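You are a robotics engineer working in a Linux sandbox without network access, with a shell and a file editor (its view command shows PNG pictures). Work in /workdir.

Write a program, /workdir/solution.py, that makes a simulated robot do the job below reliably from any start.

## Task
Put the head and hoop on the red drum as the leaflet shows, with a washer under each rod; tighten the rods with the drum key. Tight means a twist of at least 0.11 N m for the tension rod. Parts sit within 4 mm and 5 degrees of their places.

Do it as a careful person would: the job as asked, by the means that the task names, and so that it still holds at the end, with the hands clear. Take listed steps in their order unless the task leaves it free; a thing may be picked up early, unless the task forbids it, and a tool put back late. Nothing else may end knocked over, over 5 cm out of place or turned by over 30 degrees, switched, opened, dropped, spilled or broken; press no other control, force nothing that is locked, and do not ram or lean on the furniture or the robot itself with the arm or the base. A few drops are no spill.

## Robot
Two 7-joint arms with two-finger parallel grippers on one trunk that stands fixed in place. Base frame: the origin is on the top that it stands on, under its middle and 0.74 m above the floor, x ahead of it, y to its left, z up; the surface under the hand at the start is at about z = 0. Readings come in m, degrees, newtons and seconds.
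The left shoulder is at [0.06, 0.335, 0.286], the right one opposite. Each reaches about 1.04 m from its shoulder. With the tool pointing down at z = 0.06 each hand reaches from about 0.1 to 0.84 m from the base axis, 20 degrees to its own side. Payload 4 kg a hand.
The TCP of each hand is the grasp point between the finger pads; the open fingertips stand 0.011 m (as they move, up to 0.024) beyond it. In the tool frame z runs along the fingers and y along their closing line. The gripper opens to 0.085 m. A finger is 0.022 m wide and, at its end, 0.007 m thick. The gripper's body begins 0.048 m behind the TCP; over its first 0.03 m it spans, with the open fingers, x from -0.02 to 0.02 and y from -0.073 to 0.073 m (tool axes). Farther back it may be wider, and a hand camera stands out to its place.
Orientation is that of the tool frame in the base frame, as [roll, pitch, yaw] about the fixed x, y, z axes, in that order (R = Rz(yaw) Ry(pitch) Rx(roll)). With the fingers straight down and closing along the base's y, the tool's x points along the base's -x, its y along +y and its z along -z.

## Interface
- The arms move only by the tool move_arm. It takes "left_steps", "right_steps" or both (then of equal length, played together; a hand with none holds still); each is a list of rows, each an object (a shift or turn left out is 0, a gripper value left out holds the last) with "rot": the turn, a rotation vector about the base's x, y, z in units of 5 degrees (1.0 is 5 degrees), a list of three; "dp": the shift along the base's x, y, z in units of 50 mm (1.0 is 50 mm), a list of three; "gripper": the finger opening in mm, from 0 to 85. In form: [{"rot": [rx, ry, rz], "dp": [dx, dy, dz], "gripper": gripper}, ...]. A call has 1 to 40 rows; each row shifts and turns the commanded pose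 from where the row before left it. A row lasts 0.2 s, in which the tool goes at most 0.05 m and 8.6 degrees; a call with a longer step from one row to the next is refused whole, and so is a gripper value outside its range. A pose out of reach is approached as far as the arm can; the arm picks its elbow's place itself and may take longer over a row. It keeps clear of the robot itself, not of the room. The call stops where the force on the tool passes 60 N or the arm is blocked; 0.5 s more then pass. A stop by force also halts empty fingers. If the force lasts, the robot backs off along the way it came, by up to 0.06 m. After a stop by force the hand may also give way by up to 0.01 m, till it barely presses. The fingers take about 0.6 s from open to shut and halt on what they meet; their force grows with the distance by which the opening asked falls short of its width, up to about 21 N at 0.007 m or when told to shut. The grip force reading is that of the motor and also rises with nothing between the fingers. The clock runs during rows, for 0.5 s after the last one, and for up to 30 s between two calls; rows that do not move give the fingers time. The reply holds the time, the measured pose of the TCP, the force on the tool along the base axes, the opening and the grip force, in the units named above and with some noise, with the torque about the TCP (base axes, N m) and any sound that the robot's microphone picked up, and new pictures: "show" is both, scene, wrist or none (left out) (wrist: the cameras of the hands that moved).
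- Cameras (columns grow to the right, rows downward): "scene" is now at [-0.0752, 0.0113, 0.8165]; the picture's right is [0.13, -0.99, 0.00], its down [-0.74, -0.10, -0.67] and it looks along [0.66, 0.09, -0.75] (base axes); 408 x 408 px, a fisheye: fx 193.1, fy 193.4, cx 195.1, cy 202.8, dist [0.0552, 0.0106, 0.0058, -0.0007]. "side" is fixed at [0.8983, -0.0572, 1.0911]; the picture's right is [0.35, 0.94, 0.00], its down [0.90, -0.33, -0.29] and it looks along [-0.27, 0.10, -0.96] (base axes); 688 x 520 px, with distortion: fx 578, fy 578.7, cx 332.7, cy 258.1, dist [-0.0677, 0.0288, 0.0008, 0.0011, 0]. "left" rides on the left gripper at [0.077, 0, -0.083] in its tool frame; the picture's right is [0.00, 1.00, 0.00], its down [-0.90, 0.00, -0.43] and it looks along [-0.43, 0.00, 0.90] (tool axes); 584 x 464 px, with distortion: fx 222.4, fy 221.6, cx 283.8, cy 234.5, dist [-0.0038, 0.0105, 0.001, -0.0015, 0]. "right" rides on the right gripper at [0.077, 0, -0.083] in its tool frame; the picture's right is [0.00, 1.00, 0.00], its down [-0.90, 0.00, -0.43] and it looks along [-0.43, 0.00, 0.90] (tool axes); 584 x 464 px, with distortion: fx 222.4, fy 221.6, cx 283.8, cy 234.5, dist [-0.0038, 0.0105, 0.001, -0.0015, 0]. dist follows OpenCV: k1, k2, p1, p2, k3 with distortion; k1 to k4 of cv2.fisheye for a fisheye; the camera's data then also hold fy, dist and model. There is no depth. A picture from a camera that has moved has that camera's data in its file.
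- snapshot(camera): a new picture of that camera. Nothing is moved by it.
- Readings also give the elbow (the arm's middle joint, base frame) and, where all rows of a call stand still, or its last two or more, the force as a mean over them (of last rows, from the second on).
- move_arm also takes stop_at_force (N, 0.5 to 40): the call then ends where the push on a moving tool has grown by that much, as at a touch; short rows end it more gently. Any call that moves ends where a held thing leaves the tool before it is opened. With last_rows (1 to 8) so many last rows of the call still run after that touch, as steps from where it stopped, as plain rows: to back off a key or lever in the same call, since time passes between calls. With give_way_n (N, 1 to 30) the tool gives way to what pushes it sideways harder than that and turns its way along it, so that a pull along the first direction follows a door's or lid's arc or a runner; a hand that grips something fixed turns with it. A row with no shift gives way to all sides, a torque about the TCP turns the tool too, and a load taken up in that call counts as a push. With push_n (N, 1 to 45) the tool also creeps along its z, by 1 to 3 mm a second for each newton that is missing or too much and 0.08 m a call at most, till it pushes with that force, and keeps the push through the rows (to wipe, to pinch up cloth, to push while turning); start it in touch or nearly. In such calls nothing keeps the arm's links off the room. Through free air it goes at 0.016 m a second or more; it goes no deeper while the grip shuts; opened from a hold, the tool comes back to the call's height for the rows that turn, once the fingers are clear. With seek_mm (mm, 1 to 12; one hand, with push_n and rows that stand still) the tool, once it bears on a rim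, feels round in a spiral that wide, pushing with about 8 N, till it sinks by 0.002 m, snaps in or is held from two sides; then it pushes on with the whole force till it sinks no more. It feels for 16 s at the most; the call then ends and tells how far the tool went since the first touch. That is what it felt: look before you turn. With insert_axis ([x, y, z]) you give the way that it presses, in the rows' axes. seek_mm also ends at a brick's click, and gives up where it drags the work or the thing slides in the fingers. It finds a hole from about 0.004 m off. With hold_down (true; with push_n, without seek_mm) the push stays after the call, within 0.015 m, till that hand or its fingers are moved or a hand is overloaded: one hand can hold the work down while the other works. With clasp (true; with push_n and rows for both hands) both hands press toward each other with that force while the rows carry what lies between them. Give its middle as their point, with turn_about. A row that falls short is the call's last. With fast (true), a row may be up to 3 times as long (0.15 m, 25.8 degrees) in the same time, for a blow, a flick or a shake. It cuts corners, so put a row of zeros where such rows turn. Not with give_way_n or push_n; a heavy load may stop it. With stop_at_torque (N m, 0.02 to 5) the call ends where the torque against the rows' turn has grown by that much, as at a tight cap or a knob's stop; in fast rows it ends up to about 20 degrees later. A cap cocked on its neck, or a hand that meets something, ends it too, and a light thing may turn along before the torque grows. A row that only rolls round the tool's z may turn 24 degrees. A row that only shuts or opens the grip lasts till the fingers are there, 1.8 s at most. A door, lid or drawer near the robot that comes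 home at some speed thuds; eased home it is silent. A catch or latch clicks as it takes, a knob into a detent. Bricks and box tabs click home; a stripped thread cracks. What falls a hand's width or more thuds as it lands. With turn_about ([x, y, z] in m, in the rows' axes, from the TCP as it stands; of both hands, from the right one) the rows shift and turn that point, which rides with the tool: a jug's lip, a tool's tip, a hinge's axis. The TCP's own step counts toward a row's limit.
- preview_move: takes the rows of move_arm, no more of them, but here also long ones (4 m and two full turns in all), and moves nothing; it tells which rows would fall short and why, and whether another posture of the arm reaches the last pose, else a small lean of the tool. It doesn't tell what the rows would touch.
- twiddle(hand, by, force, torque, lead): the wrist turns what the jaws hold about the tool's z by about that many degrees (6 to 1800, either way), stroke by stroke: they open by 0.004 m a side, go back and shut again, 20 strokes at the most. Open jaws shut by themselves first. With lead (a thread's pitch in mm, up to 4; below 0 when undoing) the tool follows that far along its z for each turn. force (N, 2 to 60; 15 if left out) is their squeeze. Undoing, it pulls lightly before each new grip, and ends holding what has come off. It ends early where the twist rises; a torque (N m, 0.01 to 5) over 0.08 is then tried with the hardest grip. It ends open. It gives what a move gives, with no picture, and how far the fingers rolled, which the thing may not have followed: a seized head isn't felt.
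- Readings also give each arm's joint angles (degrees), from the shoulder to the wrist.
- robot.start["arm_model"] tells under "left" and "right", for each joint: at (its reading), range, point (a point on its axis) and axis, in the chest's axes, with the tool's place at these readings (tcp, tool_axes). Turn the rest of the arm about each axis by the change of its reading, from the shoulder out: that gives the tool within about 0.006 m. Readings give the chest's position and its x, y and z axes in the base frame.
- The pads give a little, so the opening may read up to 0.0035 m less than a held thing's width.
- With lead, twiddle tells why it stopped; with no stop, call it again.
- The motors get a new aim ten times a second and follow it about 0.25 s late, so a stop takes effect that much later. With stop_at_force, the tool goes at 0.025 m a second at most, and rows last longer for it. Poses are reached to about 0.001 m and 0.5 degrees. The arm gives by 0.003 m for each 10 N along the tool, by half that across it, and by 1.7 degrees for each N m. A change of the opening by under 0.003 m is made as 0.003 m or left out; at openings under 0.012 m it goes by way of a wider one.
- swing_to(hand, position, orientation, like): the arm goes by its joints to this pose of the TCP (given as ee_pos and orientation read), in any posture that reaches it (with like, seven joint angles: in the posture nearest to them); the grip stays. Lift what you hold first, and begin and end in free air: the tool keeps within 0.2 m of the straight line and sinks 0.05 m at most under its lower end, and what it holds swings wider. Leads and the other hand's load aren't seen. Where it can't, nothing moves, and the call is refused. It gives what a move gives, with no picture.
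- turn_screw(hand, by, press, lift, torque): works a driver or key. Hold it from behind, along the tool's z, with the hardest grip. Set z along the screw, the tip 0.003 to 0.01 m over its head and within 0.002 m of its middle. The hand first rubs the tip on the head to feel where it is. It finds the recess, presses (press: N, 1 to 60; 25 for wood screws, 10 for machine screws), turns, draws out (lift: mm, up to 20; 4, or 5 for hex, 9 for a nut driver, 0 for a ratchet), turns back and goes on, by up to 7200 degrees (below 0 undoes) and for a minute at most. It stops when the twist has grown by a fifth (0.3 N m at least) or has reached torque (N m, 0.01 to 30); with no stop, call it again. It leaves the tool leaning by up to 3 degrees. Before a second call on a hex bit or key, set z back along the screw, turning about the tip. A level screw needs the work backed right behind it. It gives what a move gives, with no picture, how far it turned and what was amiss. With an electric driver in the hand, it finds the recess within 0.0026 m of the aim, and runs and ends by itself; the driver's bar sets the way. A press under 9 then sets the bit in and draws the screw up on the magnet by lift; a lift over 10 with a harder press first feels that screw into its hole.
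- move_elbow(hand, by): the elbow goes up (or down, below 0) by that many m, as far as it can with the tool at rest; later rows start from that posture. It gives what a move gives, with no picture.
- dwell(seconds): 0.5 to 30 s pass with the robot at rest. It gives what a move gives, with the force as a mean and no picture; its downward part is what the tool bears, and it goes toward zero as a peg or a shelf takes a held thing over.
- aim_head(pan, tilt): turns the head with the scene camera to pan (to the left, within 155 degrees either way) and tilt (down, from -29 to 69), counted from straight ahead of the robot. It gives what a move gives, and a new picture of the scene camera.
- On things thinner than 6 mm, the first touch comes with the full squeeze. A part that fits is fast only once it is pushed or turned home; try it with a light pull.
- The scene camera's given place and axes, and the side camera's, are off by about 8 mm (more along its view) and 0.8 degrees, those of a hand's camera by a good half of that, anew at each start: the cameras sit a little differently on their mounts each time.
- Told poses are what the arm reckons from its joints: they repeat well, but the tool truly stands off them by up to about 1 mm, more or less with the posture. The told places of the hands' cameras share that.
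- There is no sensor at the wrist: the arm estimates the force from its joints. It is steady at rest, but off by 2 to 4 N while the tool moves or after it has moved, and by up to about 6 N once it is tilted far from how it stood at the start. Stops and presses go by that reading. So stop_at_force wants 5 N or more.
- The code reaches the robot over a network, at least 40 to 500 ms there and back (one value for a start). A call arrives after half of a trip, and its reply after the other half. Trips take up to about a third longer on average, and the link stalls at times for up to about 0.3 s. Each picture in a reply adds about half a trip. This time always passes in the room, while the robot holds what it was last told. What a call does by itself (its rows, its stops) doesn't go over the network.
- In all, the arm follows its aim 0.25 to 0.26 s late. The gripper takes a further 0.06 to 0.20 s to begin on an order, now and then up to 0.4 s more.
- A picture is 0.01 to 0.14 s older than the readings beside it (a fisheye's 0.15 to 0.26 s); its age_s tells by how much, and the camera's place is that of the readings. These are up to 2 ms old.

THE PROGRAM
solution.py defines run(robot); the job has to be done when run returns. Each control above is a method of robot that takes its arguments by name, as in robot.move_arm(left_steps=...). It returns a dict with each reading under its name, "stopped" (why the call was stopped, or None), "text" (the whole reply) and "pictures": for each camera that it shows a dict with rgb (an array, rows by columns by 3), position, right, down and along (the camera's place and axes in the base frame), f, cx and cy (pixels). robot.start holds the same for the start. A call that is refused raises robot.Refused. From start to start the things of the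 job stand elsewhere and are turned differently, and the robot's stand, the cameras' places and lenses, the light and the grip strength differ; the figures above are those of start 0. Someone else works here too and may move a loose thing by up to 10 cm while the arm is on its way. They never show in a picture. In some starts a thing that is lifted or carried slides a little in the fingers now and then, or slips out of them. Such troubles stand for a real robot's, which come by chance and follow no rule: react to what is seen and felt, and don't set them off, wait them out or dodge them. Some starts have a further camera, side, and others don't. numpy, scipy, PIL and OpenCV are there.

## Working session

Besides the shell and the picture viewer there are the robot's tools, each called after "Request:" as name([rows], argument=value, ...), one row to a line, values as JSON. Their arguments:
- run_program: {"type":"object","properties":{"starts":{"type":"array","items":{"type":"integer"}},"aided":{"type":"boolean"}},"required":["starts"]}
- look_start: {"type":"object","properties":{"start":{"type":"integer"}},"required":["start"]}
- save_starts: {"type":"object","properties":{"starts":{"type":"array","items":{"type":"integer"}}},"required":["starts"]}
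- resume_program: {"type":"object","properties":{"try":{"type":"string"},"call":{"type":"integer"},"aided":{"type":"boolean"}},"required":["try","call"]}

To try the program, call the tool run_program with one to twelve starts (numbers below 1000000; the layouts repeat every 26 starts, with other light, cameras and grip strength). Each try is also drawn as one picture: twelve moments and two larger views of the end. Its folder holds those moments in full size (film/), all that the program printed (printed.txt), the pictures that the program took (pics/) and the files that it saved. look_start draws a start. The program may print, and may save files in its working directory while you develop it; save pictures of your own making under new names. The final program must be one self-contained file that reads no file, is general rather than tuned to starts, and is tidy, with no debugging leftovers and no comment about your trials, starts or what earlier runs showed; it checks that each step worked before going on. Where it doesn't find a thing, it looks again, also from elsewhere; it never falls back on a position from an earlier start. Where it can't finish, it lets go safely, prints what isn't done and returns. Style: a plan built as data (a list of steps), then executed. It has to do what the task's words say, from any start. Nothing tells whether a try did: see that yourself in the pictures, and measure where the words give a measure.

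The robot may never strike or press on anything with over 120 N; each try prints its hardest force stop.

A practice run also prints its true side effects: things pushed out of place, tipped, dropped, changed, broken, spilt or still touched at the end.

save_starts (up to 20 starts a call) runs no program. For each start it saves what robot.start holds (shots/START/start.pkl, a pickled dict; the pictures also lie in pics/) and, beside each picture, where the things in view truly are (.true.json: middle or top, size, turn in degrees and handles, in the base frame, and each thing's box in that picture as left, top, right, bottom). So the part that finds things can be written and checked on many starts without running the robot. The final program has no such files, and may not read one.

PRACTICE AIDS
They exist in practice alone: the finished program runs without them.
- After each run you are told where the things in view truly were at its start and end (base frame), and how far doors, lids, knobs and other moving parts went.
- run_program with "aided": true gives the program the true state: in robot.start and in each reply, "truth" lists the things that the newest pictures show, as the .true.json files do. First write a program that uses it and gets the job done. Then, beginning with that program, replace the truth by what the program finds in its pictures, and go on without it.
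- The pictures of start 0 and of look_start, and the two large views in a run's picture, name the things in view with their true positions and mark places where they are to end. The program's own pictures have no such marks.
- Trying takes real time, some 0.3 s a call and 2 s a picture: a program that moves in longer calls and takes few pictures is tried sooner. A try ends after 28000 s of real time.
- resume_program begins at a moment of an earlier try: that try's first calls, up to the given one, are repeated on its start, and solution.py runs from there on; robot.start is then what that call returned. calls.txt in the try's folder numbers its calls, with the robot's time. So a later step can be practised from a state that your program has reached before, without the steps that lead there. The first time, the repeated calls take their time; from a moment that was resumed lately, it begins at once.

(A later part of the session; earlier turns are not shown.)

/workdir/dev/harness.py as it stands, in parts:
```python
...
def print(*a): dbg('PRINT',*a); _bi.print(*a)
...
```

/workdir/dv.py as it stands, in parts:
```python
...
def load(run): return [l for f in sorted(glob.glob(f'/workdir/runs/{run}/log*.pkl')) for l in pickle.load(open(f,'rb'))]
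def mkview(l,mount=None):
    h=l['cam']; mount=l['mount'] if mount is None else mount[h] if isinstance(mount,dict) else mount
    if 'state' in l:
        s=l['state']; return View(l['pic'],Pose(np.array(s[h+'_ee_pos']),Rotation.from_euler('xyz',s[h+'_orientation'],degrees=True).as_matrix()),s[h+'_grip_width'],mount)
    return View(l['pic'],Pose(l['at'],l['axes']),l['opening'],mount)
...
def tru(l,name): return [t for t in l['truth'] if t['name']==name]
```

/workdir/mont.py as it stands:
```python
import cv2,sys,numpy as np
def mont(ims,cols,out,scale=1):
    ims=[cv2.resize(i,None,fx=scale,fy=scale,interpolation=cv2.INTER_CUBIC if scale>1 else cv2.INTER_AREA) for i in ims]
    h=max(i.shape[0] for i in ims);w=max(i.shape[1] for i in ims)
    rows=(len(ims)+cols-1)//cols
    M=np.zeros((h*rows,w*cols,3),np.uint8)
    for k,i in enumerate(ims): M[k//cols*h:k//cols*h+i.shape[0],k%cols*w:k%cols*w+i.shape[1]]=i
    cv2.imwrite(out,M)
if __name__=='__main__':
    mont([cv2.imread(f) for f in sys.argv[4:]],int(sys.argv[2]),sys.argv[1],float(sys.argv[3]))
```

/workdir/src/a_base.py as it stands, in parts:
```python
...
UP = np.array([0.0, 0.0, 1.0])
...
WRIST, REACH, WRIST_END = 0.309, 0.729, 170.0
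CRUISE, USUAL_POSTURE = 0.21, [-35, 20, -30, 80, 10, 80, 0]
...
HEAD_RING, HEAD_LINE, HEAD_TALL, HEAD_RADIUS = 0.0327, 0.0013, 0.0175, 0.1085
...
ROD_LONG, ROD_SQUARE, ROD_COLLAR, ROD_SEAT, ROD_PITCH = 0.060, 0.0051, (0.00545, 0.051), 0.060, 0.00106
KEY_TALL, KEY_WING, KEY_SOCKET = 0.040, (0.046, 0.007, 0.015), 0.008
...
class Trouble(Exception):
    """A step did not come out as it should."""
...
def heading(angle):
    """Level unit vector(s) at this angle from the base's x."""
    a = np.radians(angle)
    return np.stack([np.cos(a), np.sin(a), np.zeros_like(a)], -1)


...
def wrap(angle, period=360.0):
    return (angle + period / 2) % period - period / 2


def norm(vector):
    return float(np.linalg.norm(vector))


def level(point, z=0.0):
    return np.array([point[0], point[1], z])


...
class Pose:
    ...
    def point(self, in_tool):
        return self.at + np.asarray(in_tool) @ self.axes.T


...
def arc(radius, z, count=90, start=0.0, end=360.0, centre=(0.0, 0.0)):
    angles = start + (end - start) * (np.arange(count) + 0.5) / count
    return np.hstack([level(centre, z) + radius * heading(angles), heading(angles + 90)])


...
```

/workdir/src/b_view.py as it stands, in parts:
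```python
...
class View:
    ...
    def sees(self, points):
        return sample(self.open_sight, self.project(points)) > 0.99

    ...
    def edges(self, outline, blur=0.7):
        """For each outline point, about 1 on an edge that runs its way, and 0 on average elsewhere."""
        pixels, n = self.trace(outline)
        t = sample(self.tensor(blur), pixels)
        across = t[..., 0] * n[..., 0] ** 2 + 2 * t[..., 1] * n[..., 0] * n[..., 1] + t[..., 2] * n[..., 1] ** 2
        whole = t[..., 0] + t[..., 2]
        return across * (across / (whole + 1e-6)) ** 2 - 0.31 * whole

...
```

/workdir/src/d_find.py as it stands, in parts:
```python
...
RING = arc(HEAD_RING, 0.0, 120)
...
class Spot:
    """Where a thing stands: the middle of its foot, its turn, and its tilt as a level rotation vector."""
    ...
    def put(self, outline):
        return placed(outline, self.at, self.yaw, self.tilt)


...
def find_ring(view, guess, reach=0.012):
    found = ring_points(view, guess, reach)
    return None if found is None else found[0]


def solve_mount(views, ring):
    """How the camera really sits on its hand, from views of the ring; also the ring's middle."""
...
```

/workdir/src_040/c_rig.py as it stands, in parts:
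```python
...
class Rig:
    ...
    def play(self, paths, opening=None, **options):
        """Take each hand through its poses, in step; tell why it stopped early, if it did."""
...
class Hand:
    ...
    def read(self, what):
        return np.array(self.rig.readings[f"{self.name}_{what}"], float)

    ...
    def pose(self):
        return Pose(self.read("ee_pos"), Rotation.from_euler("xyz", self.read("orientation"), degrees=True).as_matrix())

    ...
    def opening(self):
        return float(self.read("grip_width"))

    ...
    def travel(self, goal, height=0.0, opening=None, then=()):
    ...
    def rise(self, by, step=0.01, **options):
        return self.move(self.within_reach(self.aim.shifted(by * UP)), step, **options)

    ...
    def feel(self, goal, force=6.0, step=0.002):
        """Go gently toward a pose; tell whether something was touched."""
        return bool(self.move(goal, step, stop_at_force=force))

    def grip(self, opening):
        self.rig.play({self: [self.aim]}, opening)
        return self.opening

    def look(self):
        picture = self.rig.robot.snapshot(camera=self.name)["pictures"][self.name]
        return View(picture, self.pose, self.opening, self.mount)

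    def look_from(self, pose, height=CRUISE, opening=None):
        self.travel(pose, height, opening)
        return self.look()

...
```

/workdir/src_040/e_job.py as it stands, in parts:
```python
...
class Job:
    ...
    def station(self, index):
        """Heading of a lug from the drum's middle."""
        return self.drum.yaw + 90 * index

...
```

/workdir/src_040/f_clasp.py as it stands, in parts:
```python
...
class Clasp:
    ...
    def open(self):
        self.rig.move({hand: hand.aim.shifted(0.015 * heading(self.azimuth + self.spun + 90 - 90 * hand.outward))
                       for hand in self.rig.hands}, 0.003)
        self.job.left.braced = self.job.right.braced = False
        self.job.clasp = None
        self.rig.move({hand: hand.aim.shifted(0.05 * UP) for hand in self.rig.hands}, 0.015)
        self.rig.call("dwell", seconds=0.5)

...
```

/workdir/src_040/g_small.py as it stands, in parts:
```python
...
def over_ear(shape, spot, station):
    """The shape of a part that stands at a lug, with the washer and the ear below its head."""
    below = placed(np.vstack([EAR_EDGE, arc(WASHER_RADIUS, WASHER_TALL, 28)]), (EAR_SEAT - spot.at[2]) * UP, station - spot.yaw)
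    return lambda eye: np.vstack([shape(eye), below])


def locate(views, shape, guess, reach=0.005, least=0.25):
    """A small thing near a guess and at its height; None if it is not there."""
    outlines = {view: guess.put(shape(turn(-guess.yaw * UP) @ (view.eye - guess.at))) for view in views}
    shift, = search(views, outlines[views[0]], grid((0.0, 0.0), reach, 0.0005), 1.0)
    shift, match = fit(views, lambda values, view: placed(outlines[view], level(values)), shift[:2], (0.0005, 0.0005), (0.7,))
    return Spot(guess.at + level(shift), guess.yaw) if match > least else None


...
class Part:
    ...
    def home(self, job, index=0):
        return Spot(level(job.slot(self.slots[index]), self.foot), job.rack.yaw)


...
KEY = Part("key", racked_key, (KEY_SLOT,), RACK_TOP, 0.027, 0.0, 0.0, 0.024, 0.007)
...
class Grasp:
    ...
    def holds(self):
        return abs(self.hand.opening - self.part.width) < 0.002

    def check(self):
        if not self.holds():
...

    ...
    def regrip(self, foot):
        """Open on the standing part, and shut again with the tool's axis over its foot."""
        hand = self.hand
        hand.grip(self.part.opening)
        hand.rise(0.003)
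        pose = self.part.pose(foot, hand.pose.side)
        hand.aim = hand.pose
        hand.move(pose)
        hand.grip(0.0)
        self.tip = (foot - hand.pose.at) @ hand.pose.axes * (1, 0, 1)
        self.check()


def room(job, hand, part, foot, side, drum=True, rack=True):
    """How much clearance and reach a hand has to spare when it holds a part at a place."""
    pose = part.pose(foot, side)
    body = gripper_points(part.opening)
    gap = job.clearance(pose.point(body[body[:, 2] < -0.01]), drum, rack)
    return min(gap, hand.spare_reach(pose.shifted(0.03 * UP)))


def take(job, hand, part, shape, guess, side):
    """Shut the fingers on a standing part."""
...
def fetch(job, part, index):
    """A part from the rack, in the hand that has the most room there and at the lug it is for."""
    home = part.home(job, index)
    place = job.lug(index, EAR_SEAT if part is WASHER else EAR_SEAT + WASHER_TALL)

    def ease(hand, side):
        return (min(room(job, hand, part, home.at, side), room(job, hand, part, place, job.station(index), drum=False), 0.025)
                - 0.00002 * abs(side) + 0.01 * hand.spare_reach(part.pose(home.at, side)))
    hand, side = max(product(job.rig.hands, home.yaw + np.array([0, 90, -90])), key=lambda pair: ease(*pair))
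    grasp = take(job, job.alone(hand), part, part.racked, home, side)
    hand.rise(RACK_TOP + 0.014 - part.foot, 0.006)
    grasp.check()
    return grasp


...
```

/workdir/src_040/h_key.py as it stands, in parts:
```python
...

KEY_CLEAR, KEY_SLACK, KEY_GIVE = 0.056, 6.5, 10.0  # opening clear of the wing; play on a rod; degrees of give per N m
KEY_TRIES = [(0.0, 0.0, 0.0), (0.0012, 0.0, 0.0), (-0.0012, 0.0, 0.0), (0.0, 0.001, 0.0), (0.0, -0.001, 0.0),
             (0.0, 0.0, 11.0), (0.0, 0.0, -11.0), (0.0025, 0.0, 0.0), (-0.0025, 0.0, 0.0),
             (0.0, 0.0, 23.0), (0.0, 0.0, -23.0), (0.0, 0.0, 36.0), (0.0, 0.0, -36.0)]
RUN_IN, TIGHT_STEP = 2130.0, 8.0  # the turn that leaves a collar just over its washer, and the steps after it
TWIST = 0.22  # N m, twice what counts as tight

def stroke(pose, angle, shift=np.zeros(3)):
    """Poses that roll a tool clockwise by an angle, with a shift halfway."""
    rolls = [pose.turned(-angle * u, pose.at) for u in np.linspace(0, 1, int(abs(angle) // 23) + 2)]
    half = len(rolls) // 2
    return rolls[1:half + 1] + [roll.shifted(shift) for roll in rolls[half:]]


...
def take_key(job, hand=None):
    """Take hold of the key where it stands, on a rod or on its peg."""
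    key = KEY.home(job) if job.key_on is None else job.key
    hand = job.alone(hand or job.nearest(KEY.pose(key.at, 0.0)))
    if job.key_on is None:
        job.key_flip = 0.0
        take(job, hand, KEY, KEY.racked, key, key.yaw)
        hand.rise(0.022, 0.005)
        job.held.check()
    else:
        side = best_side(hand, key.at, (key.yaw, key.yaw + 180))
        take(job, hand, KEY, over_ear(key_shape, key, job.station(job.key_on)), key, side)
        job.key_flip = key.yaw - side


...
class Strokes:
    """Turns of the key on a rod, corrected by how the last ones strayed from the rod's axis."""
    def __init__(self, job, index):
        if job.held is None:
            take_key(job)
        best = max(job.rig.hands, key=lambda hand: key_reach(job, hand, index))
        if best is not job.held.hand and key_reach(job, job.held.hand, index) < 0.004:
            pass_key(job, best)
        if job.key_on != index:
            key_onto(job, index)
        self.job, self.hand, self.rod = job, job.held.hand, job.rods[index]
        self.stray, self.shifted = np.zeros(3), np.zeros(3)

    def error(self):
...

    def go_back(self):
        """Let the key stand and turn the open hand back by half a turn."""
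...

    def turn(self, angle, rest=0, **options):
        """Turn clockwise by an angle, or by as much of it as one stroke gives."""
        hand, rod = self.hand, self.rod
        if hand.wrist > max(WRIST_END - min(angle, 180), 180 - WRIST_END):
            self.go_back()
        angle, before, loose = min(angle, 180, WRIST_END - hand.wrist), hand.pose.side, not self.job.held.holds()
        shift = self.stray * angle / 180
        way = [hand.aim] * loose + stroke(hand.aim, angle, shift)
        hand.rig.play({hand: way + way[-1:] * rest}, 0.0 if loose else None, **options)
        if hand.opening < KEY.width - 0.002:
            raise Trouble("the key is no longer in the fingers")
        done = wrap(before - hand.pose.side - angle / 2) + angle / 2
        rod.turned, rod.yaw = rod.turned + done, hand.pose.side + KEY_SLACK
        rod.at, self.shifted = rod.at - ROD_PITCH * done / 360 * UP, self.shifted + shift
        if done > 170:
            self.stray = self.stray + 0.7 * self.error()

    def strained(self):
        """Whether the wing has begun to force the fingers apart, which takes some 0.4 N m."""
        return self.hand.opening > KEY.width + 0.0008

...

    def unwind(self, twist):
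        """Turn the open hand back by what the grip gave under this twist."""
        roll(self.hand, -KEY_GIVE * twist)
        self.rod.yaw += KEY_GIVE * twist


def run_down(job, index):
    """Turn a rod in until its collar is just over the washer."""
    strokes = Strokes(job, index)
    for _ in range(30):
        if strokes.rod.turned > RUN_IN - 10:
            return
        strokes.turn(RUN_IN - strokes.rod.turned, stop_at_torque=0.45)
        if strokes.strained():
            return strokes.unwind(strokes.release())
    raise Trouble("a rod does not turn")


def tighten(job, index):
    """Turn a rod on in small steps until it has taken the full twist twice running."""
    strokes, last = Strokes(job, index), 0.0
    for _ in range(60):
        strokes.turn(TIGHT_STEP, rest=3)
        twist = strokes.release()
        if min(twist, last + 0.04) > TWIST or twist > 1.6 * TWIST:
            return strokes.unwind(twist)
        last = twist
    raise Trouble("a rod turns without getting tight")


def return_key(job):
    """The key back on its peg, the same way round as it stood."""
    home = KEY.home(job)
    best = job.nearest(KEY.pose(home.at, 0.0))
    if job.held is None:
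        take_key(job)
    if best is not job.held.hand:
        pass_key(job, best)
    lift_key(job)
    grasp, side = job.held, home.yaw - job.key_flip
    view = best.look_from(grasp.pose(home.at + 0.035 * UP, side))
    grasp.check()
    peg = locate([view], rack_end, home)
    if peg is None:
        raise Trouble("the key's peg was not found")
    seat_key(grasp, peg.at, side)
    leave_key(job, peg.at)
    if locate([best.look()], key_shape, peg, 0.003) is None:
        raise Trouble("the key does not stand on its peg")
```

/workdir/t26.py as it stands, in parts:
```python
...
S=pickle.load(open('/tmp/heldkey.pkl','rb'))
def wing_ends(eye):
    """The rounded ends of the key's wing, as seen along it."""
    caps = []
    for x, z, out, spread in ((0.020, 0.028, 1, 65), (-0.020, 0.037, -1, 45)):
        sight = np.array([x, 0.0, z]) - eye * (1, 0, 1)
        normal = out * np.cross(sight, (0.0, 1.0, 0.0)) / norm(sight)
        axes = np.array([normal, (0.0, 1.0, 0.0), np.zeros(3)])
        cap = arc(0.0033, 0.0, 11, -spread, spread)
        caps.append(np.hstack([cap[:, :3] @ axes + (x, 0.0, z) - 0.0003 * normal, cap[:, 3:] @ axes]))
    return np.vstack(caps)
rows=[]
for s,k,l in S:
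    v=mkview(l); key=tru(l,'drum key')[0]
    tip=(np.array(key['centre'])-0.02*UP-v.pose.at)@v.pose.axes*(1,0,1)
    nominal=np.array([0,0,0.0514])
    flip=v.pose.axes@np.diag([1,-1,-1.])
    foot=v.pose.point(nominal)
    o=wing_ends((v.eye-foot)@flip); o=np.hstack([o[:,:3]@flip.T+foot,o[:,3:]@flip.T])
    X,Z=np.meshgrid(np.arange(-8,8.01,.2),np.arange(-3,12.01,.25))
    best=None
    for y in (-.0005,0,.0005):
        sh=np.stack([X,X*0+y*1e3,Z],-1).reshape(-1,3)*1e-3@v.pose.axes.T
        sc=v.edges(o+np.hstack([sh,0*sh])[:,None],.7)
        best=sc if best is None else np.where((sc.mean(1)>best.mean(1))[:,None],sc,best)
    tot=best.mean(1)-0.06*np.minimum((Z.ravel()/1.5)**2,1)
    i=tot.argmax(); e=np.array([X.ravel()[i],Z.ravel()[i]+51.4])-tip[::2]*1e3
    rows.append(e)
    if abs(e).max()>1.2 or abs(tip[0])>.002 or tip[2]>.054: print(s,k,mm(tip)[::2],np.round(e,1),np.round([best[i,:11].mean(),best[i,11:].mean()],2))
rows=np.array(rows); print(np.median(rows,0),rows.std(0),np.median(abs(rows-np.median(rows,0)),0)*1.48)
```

```bash
cd /workdir && cat > t29.py <<'E'
from dv import *
for s in (8,9,10,11,12,13,14,17,18,19,20,21):
    L=load(f'040_start{s}'); out=[]
    for tag in('measure_right_camera','measure_left_camera'):
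        ls=[l for l in L if l['tag']==tag]
        if not ls: continue
        c=np.array([tru(l,'drum head') for l in ls if tru(l,'drum head')][0][0]['centre'])+UP*HEAD_TALL/2
        m,r=solve_mount([mkview(l,np.zeros(6)) for l in ls],c)
        old=[l for l in L if l['cam']==ls[0]['cam']][-1]['mount']
        out.append((np.round((m-old)*1e3,1).tolist()))
    n=f=0; fp=0
    for l in L:
        if l['tag'] in('fit_hoop_on','fit_head') and tru(l,'drum head'):
            v=mkview(l); c=np.array(tru(l,'drum head')[0]['centre'])+UP*HEAD_TALL/2
            if v.sees(RING[:,:3]+c).mean()>.4: n+=1; f+=find_ring(v,c) is not None
            fp+=find_ring(v,level(v.eye+.03*heading(v.pose.side+180),.1015)+[0,.0,0]) is not None and norm(level(v.eye-c))>.1
    print(s,out,f,n,fp)
E
python3 t29.py
```

```text
8 [[-0.0, 0.1, -0.2, -0.0, 0.0, -0.0], [0.0, 0.1, -0.2, -0.0, -0.0, -0.0]] 14 14 0
9 [[0.0, 0.1, -0.2, -0.0, -0.0, -0.0], [0.0, 0.1, -0.2, 0.0, -0.0, -0.0]] 24 24 0
10 [[-0.0, 0.1, -0.2, -0.0, 0.0, -0.0], [0.0, 0.1, -0.2, -0.0, -0.0, -0.0]] 14 14 0
11 [[0.0, 0.1, -0.2, 0.0, -0.0, -0.0], [0.0, 0.1, -0.2, 0.0, -0.0, 0.0]] 18 18 0
12 [[-0.0, 0.1, -0.2, -0.0, 0.0, -0.0]] 21 21 0
13 [[0.0, 0.1, -0.2, 0.0, -0.0, 0.0], [0.0, 0.1, -0.2, -0.0, -0.0, -0.0]] 12 12 0
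14 [[-0.0, 0.1, -0.2, 0.0, 0.0, 0.0], [0.0, 0.1, -0.2, 0.0, -0.0, 0.0]] 12 12 0
17 [[0.0, 0.1, -0.2, -0.0, -0.0, 0.0], [-0.0, 0.1, -0.2, 0.0, 0.0, -0.0]] 14 14 0
18 [[0.0, 0.1, -0.2, -0.0, -0.0, -0.0], [-0.0, 0.1, -0.2, -0.0, 0.0, 0.0]] 16 16 0
19 [[0.0, 0.1, -0.2, 0.0, -0.0, -0.0], [0.0, 0.1, -0.2, -0.0, -0.0, -0.0]] 18 18 0
20 [[-0.0, 0.1, -0.2, 0.0, 0.0, -0.0], [0.0, 0.1, -0.2, 0.0, -0.0, -0.0]] 11 11 0
21 [[-0.0, 0.1, -0.2, -0.0, 0.0, 0.0], [0.0, 0.1, -0.2, -0.0, -0.0, -0.0]] 15 15 0
```

```bash
cd /workdir && python3 - <<'E'
def sub(f,a,b):
    s=open(f).read(); assert s.count(a)==1,(f,a,s.count(a)); open(f,'w').write(s.replace(a,b))
H='src/h_key.py'; G='src/g_small.py'
sub(H,'''KEY_CLEAR, KEY_SLACK, KEY_GIVE = 0.056, 6.5, 10.0  # opening clear of the wing; play on a rod; degrees of give per N m
''','''KEY_CLEAR, KEY_LOOSE = 0.056, 0.013  # an opening clear of the wing, and one that drives it without dragging the drum
KEY_SLACK, KEY_GIVE = 6.5, 10.0  # degrees of play on a rod, and of give per N m
''')
sub(H,'''(0.0, 0.0, 36.0), (0.0, 0.0, -36.0)]''','''(0.0, 0.0, 35.0), (0.0, 0.0, -35.0), (0.0, 0.0, 45.0)]''')
sub(H,'''def stroke(pose, angle''','''def wing_ends(eye):
    """The two rounded ends of the key's wing, as seen from an eye in line with it."""
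    caps = []
    for x, z, out, spread in ((0.020, 0.028, 1, 65), (-0.020, 0.037, -1, 40)):
        sight = (x, 0.0, z) - eye * (1, 0, 1)
        axes = np.array([out * np.cross(sight, (0.0, 1.0, 0.0)) / norm(sight), (0.0, 1.0, 0.0), (0.0, 0.0, 0.0)])
        cap = arc(0.0033, 0.0, 11, -spread, spread, (-0.0003, 0.0))
        caps.append(np.hstack([cap[:, :3] @ axes + (x, 0.0, z), cap[:, 3:] @ axes]))
    return np.vstack(caps)


def key_offset(view, grasp, direction, offsets):
    """By which of these offsets along a direction of the tool the held key sits off its believed place."""
    key = Spot(view.pose.point(grasp.tip), view.pose.side)
    ends = key.put(wing_ends(turn(-key.yaw * UP) @ (view.eye - key.at)))
    top, glint = (key.put(np.array([(x, 0.0, z, 0.0, 1.0, 0.0) for x, z in line])) for line in (WING_TOP, WING_GLINT))
    scores = []
    for aside in (-0.0005, 0.0, 0.0005):
        shifts = np.pad((np.outer(offsets, direction) + (0.0, aside, 0.0)) @ view.pose.axes.T, ((0, 0), (0, 3)))[:, None]
        scores.append(view.edges(ends + shifts).mean(1) + 0.5 * view.edges(glint + shifts).mean(1)
                      - 0.5 * view.edges(top + shifts).max(1).clip(0))
    return offsets[(np.max(scores, 0) - 0.08 * np.minimum((offsets / 0.003) ** 2, 1)).argmax()]


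def gauge_key(grasp):
    """Measure where along its wing the fingers hold the key, while it still stands on its seat."""
    grasp.tip[0] += key_offset(grasp.hand.look(), grasp, (1.0, 0.0, 0.0), np.arange(-80, 81) * 0.0001)


def look_past_key(grasp):
    """A view from the hand that carries the key; it also shows whether the key has slid down."""
    grasp.check()
    view = grasp.hand.look()
    slid = key_offset(view, grasp, UP, np.arange(-20, 121) * 0.0001)
    grasp.tip[2] += slid if slid > 0.0025 else 0.0
    return view


def stroke(pose, angle''')
sub(H,'''RUN_IN, TIGHT_STEP''','''WING_TOP = [(x, KEY_TALL) for x in np.linspace(-0.018, 0.018, 30)]  # smooth in a picture
WING_GLINT = [(0.0212, 0.0397), (0.0220, 0.0392), (0.0227, 0.0383)]  # the rounding, which mirrors the room
RUN_IN, TIGHT_STEP''')
sub(H,'''        hand.grip(0.0)
        seat, load = hand.pose, hand.read("contact_force")[2]
        stopped = hand.rise(0.018, 0.004, stop_at_force=8)
        grasp.check()
        if not stopped and load - hand.read("contact_force")[2] < 6.5:
            job.key_on = None
            return
        hand.feel(seat)
        grasp.regrip(job.rods[job.key_on].socket)
    raise''','''        hand.grip(0.0)
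        grasp.check()
        gauge_key(grasp)
        seat, load = hand.pose, min(hand.read("contact_force")[2], 2.0)
        stuck = hand.rise(0.018, 0.004, stop_at_force=8) or load - hand.read("contact_force")[2] > 6.5
        grasp.check()
        if stuck and hand.feel(seat) and hand.pose.at[2] > seat.at[2] + 0.004:
            stuck = hand.rise(0.01)
        if not stuck:
            job.key_on = None
            return
        grasp.regrip(seat.point(grasp.tip))
    raise''')
sub(H,'''    grasp.check()
    found = locate([hand.look()], over_ear(rod_shape, rod, job.station(index)), Spot(rod.at, rod.yaw), 0.005, 0.35)
''','''    found = locate([look_past_key(grasp)], over_ear(rod_shape, rod, job.station(index)), Spot(rod.at, rod.yaw), 0.008, 0.35)
''')
sub(H,'''        take(job, hand, KEY, KEY.racked, key, key.yaw)
''','''        gauge_key(take(job, hand, KEY, KEY.racked, key, key.yaw))
''')
sub(H,'''    view = best.look_from(grasp.pose(home.at + 0.035 * UP, side))
    grasp.check()
    peg = locate([view], rack_end, home)
''','''    best.travel(grasp.pose(home.at + 0.035 * UP, side), CRUISE)
    peg = locate([look_past_key(grasp)], rack_end, home)
''')
s=open(H).read()
a=s.index('    def turn(self, angle, rest=0'); b=s.index('    def unwind(self, twist)')
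s=s[:a]+'''    def turn(self, angle, opening, rest=0, **options):
        """Turn clockwise by an angle, or by as much of it as one stroke gives, with the fingers at an opening."""
        hand, rod = self.hand, self.rod
        if hand.wrist > max(WRIST_END - min(angle, 180), 180 - WRIST_END):
            self.go_back()
        angle, before, wide = min(angle, 180, WRIST_END - hand.wrist), hand.pose.side, hand.opening > KEY_LOOSE + 0.003
        shift, self.relief = self.stray * angle / 180 + self.relief, np.zeros(3)
        way = [hand.aim] * wide + stroke(hand.aim, angle, shift)
        hand.rig.play({hand: way + way[-1:] * rest}, opening if wide else None, **options)
        if hand.opening < KEY.width - 0.002:
            raise Trouble("the key is no longer in the fingers")
        done = wrap(before - hand.pose.side - angle / 2) + angle / 2
        rod.turned, rod.yaw = rod.turned + done, hand.pose.side + KEY_SLACK
        rod.at, self.shifted = rod.at - ROD_PITCH * done / 360 * UP, self.shifted + shift
        if done > 170:
            self.stray = self.stray + 0.7 * self.error()

    def release(self):
        """Open the fingers with the arm at rest; the fall of the wrist's torque is the rod's twist."""
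        torque, force = self.hand.read("ft_torque"), self.hand.read("contact_force")
        self.hand.grip(KEY.opening)
        self.relief = np.clip(0.0001 * (force - self.hand.read("contact_force")), -0.0005, 0.0005)
        return float(torque[2] - self.hand.read("ft_torque")[2])

'''+s[b:]
open(H,'w').write(s)
sub(H,'''        self.stray, self.shifted = np.zeros(3), np.zeros(3)
''','''        self.stray, self.shifted, self.relief = np.zeros((3, 3))
''')
sub(H,'''    strokes = Strokes(job, index)
    for _ in range(30):
        if strokes.rod.turned > RUN_IN - 10:
            return
        strokes.turn(RUN_IN - strokes.rod.turned, stop_at_torque=0.45)
        if strokes.strained():
            return strokes.unwind(strokes.release())
    raise''','''    strokes = Strokes(job, index)
    hand = strokes.hand
    hand.grip(KEY_LOOSE)
    for _ in range(30):
        if strokes.rod.turned > RUN_IN - 10:
            hand.grip(0.0)
            return job.held.check()
        if strokes.turn(RUN_IN - strokes.rod.turned, KEY_LOOSE, stop_at_torque=0.45) and (twist := strokes.release()) > TWIST:
            return strokes.unwind(twist + 2.0)
    raise''')
sub(H,'''        hand.rig.play({hand: way + way[-1:] * rest}, opening if wide else None, **options)
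''','''        stopped = hand.rig.play({hand: way + way[-1:] * rest}, opening if wide else None, **options)
''')
sub(H,'''            self.stray = self.stray + 0.7 * self.error()

''','''            self.stray = self.stray + 0.7 * self.error()
        return stopped

''')
sub(H,"strokes.turn(TIGHT_STEP, rest=3)","strokes.turn(TIGHT_STEP, 0.0, rest=3)")
sub(G,'''        return abs(self.hand.opening - self.part.width) < 0.002''','''        return -0.002 < self.hand.opening - self.part.width < 0.003''')
E
sed -n '/^class Strokes/,$p' src/h_key.py
```

```text
class Strokes:
    """Turns of the key on a rod, corrected by how the last ones strayed from the rod's axis."""

    def __init__(self, job, index):
        if job.held is None:
            take_key(job)
        best = max(job.rig.hands, key=lambda hand: key_reach(job, hand, index))
        if best is not job.held.hand and key_reach(job, job.held.hand, index) < 0.004:
            pass_key(job, best)
        if job.key_on != index:
            key_onto(job, index)
        self.job, self.hand, self.rod = job, job.held.hand, job.rods[index]
        self.stray, self.shifted, self.relief = np.zeros((3, 3))

    def error(self):
        return self.rod.socket - self.job.held.foot

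    def go_back(self):
        """Let the key stand and turn the open hand back by half a turn."""
        hand = self.hand
        hand.rig.play({hand: [hand.aim] + stroke(hand.aim, -180, -self.shifted - ROD_PITCH / 2 * UP)}, KEY_CLEAR)
        self.shifted, self.job.key_flip = np.zeros(3), self.job.key_flip + 180
        if norm(self.error()) > 0.0013:
            self.stray = self.stray - 0.8 * self.error()
            hand.move(hand.aim.shifted(0.8 * self.error()))

    def turn(self, angle, opening, rest=0, **options):
        """Turn clockwise by an angle, or by as much of it as one stroke gives, with the fingers at an opening."""
        hand, rod = self.hand, self.rod
        if hand.wrist > max(WRIST_END - min(angle, 180), 180 - WRIST_END):
            self.go_back()
        angle, before, wide = min(angle, 180, WRIST_END - hand.wrist), hand.pose.side, hand.opening > KEY_LOOSE + 0.003
        shift, self.relief = self.stray * angle / 180 + self.relief, np.zeros(3)
        way = [hand.aim] * wide + stroke(hand.aim, angle, shift)
        stopped = hand.rig.play({hand: way + way[-1:] * rest}, opening if wide else None, **options)
        if hand.opening < KEY.width - 0.002:
            raise Trouble("the key is no longer in the fingers")
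        done = wrap(before - hand.pose.side - angle / 2) + angle / 2
        rod.turned, rod.yaw = rod.turned + done, hand.pose.side + KEY_SLACK
        rod.at, self.shifted = rod.at - ROD_PITCH * done / 360 * UP, self.shifted + shift
        if done > 170:
            self.stray = self.stray + 0.7 * self.error()
        return stopped

    def release(self):
        """Open the fingers with the arm at rest; the fall of the wrist's torque is the rod's twist."""
        torque, force = self.hand.read("ft_torque"), self.hand.read("contact_force")
        self.hand.grip(KEY.opening)
        self.relief = np.clip(0.0001 * (force - self.hand.read("contact_force")), -0.0005, 0.0005)
        return float(torque[2] - self.hand.read("ft_torque")[2])

    def unwind(self, twist):
        """Turn the open hand back by what the grip gave under this twist."""
        roll(self.hand, -KEY_GIVE * twist)
        self.rod.yaw += KEY_GIVE * twist


def run_down(job, index):
    """Turn a rod in until its collar is just over the washer."""
    strokes = Strokes(job, index)
    hand = strokes.hand
    hand.grip(KEY_LOOSE)
    for _ in range(30):
        if strokes.rod.turned > RUN_IN - 10:
            hand.grip(0.0)
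            return job.held.check()
        if strokes.turn(RUN_IN - strokes.rod.turned, KEY_LOOSE, stop_at_torque=0.45) and (twist := strokes.release()) > TWIST:
            return strokes.unwind(twist + 2.0)
    raise Trouble("a rod does not turn")


def tighten(job, index):
    """Turn a rod on in small steps until it has taken the full twist twice running."""
    strokes, last = Strokes(job, index), 0.0
    for _ in range(60):
        strokes.turn(TIGHT_STEP, 0.0, rest=3)
        twist = strokes.release()
        if min(twist, last + 0.04) > TWIST or twist > 1.6 * TWIST:
            return strokes.unwind(twist)
        last = twist
    raise Trouble("a rod turns without getting tight")


def return_key(job):
    """The key back on its peg, the same way round as it stood."""
    home = KEY.home(job)
    best = job.nearest(KEY.pose(home.at, 0.0))
    if job.held is None:
        take_key(job)
    if best is not job.held.hand:
        pass_key(job, best)
    lift_key(job)
    grasp, side = job.held, home.yaw - job.key_flip
    best.travel(grasp.pose(home.at + 0.035 * UP, side), CRUISE)
    peg = locate([look_past_key(grasp)], rack_end, home)
    if peg is None:
        raise Trouble("the key's peg was not found")
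    seat_key(grasp, peg.at, side)
    leave_key(job, peg.at)
    if locate([best.look()], key_shape, peg, 0.003) is None:
        raise Trouble("the key does not stand on its peg")
```

```bash
cd /workdir && ls -la . src dev && wc -l src/* && cat mk.sh summ.sh show.sh
```

```text
.:
total 284
drwxr-xr-x 10 agent agent  4096 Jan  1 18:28 .
drwxr-xr-x 22 root  root   4096 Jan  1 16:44 ..
-rw-r--r--  1 agent agent   602 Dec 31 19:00 M019.pkl
-rw-r--r--  1 agent agent  2029 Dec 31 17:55 bundle.py
-rw-r--r--  1 agent agent   288 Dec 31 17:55 cal0.npy
-rw-r--r--  1 agent agent  1575 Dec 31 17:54 cal1.py
-rw-r--r--  1 agent agent  1644 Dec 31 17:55 cal2.py
-rw-r--r--  1 agent agent   287 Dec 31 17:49 crop.py
drwxr-xr-x  2 agent agent  4096 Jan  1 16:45 dev
-rw-r--r--  1 agent agent  1854 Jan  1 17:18 dv.py
-rwxr-xr-x  1 agent agent   172 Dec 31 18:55 mk.sh
-rw-r--r--  1 agent agent   562 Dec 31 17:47 mont.py
-rw-r--r--  1 agent agent     0 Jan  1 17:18 out.txt
drwxr-xr-x  2 agent agent  4096 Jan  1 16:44 pics
-rw-r--r--  1 agent agent  1736 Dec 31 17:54 prof.py
drwxr-xr-x 99 agent agent  4096 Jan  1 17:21 runs
drwxr-xr-x 28 agent agent  4096 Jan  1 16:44 shots
-rwxr-xr-x  1 agent agent   381 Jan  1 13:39 show.sh
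-rw-r--r--  1 agent agent 83228 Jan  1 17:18 solution.py
drwxr-xr-x  2 agent agent  4096 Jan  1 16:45 src
drwxr-xr-x  2 agent agent  4096 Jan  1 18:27 src_040
drwxr-xr-x  3 agent agent  4096 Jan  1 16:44 start0
-rwxr-xr-x  1 agent agent   311 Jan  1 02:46 summ.sh
-rw-r--r--  1 agent agent   910 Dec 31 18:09 t1.py
-rw-r--r--  1 agent agent  1582 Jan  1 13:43 t10.py
-rw-r--r--  1 agent agent   652 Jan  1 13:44 t11.py
-rw-r--r--  1 agent agent  1384 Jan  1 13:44 t12.py
-rw-r--r--  1 agent agent   499 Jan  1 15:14 t13.py
-rw-r--r--  1 agent agent  1582 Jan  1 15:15 t14.py
-rw-r--r--  1 agent agent  1254 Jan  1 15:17 t15.py
-rw-r--r--  1 agent agent   733 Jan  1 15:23 t16.py
-rw-r--r--  1 agent agent  1373 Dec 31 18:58 t2.py
-rw-r--r--  1 agent agent   585 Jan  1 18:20 t20.py
-rw-r--r--  1 agent agent   231 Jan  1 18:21 t21.py
-rw-r--r--  1 agent agent   629 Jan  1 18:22 t22.py
-rw-r--r--  1 agent agent  1478 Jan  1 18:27 t23.py
-rw-r--r--  1 agent agent   743 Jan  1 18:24 t24.py
-rw-r--r--  1 agent agent  1290 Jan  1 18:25 t25.py
-rw-r--r--  1 agent agent  1680 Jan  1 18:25 t26.py
-rw-r--r--  1 agent agent  1742 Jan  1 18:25 t27.py
-rw-r--r--  1 agent agent  1434 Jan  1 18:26 t28.py
-rw-r--r--  1 agent agent   944 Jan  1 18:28 t29.py
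-rw-r--r--  1 agent agent  1390 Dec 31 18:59 t3.py
-rw-r--r--  1 agent agent   984 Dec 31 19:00 t4.py
-rw-r--r--  1 agent agent  1847 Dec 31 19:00 t5.py
-rw-r--r--  1 agent agent   582 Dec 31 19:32 t6.py
-rw-r--r--  1 agent agent  3064 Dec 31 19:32 t7.py
-rw-r--r--  1 agent agent  1010 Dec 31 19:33 t8.py
-rw-r--r--  1 agent agent   653 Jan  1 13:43 t9.py
-rw-r--r--  1 agent agent   801 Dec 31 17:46 truth.py
drwxr-xr-x  2 agent agent  4096 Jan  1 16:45 v
-rw-r--r--  1 agent agent  1870 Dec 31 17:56 vis.py

dev:
total 132
drwxr-xr-x  2 agent agent 4096 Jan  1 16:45 .
drwxr-xr-x 10 agent agent 4096 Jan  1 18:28 ..
-rw-r--r--  1 agent agent 1181 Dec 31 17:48 e1.py
-rw-r--r--  1 agent agent 1732 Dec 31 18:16 e10.py
-rw-r--r--  1 agent agent 2007 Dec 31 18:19 e11.py
-rw-r--r--  1 agent agent  957 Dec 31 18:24 e12.py
-rw-r--r--  1 agent agent  837 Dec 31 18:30 e13.py
-rw-r--r--  1 agent agent 1921 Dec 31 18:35 e14.py
-rw-r--r--  1 agent agent 2344 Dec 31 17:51 e2.py
-rw-r--r--  1 agent agent 1996 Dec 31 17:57 e3.py
-rw-r--r--  1 agent agent 1893 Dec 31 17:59 e4.py
-rw-r--r--  1 agent agent  663 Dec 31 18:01 e5.py
-rw-r--r--  1 agent agent  617 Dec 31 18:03 e6.py
-rw-r--r--  1 agent agent 1116 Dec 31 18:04 e7.py
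-rw-r--r--  1 agent agent  877 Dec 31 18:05 e8.py
-rw-r--r--  1 agent agent 1340 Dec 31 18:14 e9.py
-rw-r--r--  1 agent agent 5705 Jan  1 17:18 harness.py
-rw-r--r--  1 agent agent 7006 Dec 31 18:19 kin.py
-rw-r--r--  1 agent agent 2565 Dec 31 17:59 lib0.py
-rw-r--r--  1 agent agent 1122 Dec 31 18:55 s1.py
-rw-r--r--  1 agent agent 2044 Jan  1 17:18 s10.py
-rw-r--r--  1 agent agent 1896 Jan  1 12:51 s11.py
-rw-r--r--  1 agent agent 2943 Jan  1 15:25 s12.py
-rw-r--r--  1 agent agent  520 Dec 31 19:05 s2.py
-rw-r--r--  1 agent agent 1241 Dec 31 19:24 s3.py
-rw-r--r--  1 agent agent  382 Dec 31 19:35 s4.py
-rw-r--r--  1 agent agent  719 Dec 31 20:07 s5.py
-rw-r--r--  1 agent agent 1069 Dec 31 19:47 s6.py
-rw-r--r--  1 agent agent 1519 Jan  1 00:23 s7.py
-rw-r--r--  1 agent agent 1697 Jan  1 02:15 s8.py
-rw-r--r--  1 agent agent 1172 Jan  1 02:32 s9.py

src:
total 104
drwxr-xr-x  2 agent agent  4096 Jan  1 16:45 .
drwxr-xr-x 10 agent agent  4096 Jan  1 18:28 ..
-rw-r--r--  1 agent agent  5988 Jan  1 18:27 a_base.py
-rw-r--r--  1 agent agent  8217 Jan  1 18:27 b_view.py
-rw-r--r--  1 agent agent 10997 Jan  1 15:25 c_rig.py
-rw-r--r--  1 agent agent  9118 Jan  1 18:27 d_find.py
-rw-r--r--  1 agent agent  7162 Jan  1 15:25 e_job.py
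-rw-r--r--  1 agent agent 11324 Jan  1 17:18 f_clasp.py
-rw-r--r--  1 agent agent 11218 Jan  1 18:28 g_small.py
-rw-r--r--  1 agent agent 11198 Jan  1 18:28 h_key.py
-rw-r--r--  1 agent agent   969 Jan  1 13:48 y_plan.py
-rw-r--r--  1 agent agent  2084 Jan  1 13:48 z_run.py
  160 src/a_base.py
  157 src/b_view.py
  216 src/c_rig.py
  178 src/d_find.py
  150 src/e_job.py
  247 src/f_clasp.py
  265 src/g_small.py
  254 src/h_key.py
   30 src/y_plan.py
   62 src/z_run.py
 1719 total
#!/bin/bash
# mk.sh [dev files...] : build solution.py
cd /workdir; cat src/*.py "$@" > solution.py; python3 -c "import ast;ast.parse(open('/workdir/solution.py').read())"
#!/bin/bash
# summ.sh RUN : troubles per start
for d in /workdir/runs/$1_start*; do echo "== ${d##*/} last: $(grep ^STEP $d/out.txt | tail -1)"; grep -E "^PRINT|^GAVEUP|Error|^FAIL" $d/out.txt | cut -c1-150; grep HELD $d/out.txt | awk '{gsub(/[][,]/,""); if ($3*$3+$4*$4+$5*$5>6 || $7>2) print "   ",$0}'; done
#!/bin/bash
# show.sh run [from] [to] : compact log
f=$(ls -d /workdir/runs/$1* | head -1)/out.txt
awk -v p="${2:-STEP}" -v q="${3:-^NEVER}" '$0~p{f=1} $0~q{f=0} f' $f | grep -vE "^  #[0-9]+ view|= find_ring|TRUE" | sed 's/ Tz[-0-9.]* / /g; s/ q7=[-0-9.]*//g; s/, / /g; s/ t=[0-9.]*//; s/stopped in row.*changed by.*/touch/; s/d(rad tan)=/d/; s/d(rad,tan)=/d/' | cut -c1-${W:-170}
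```

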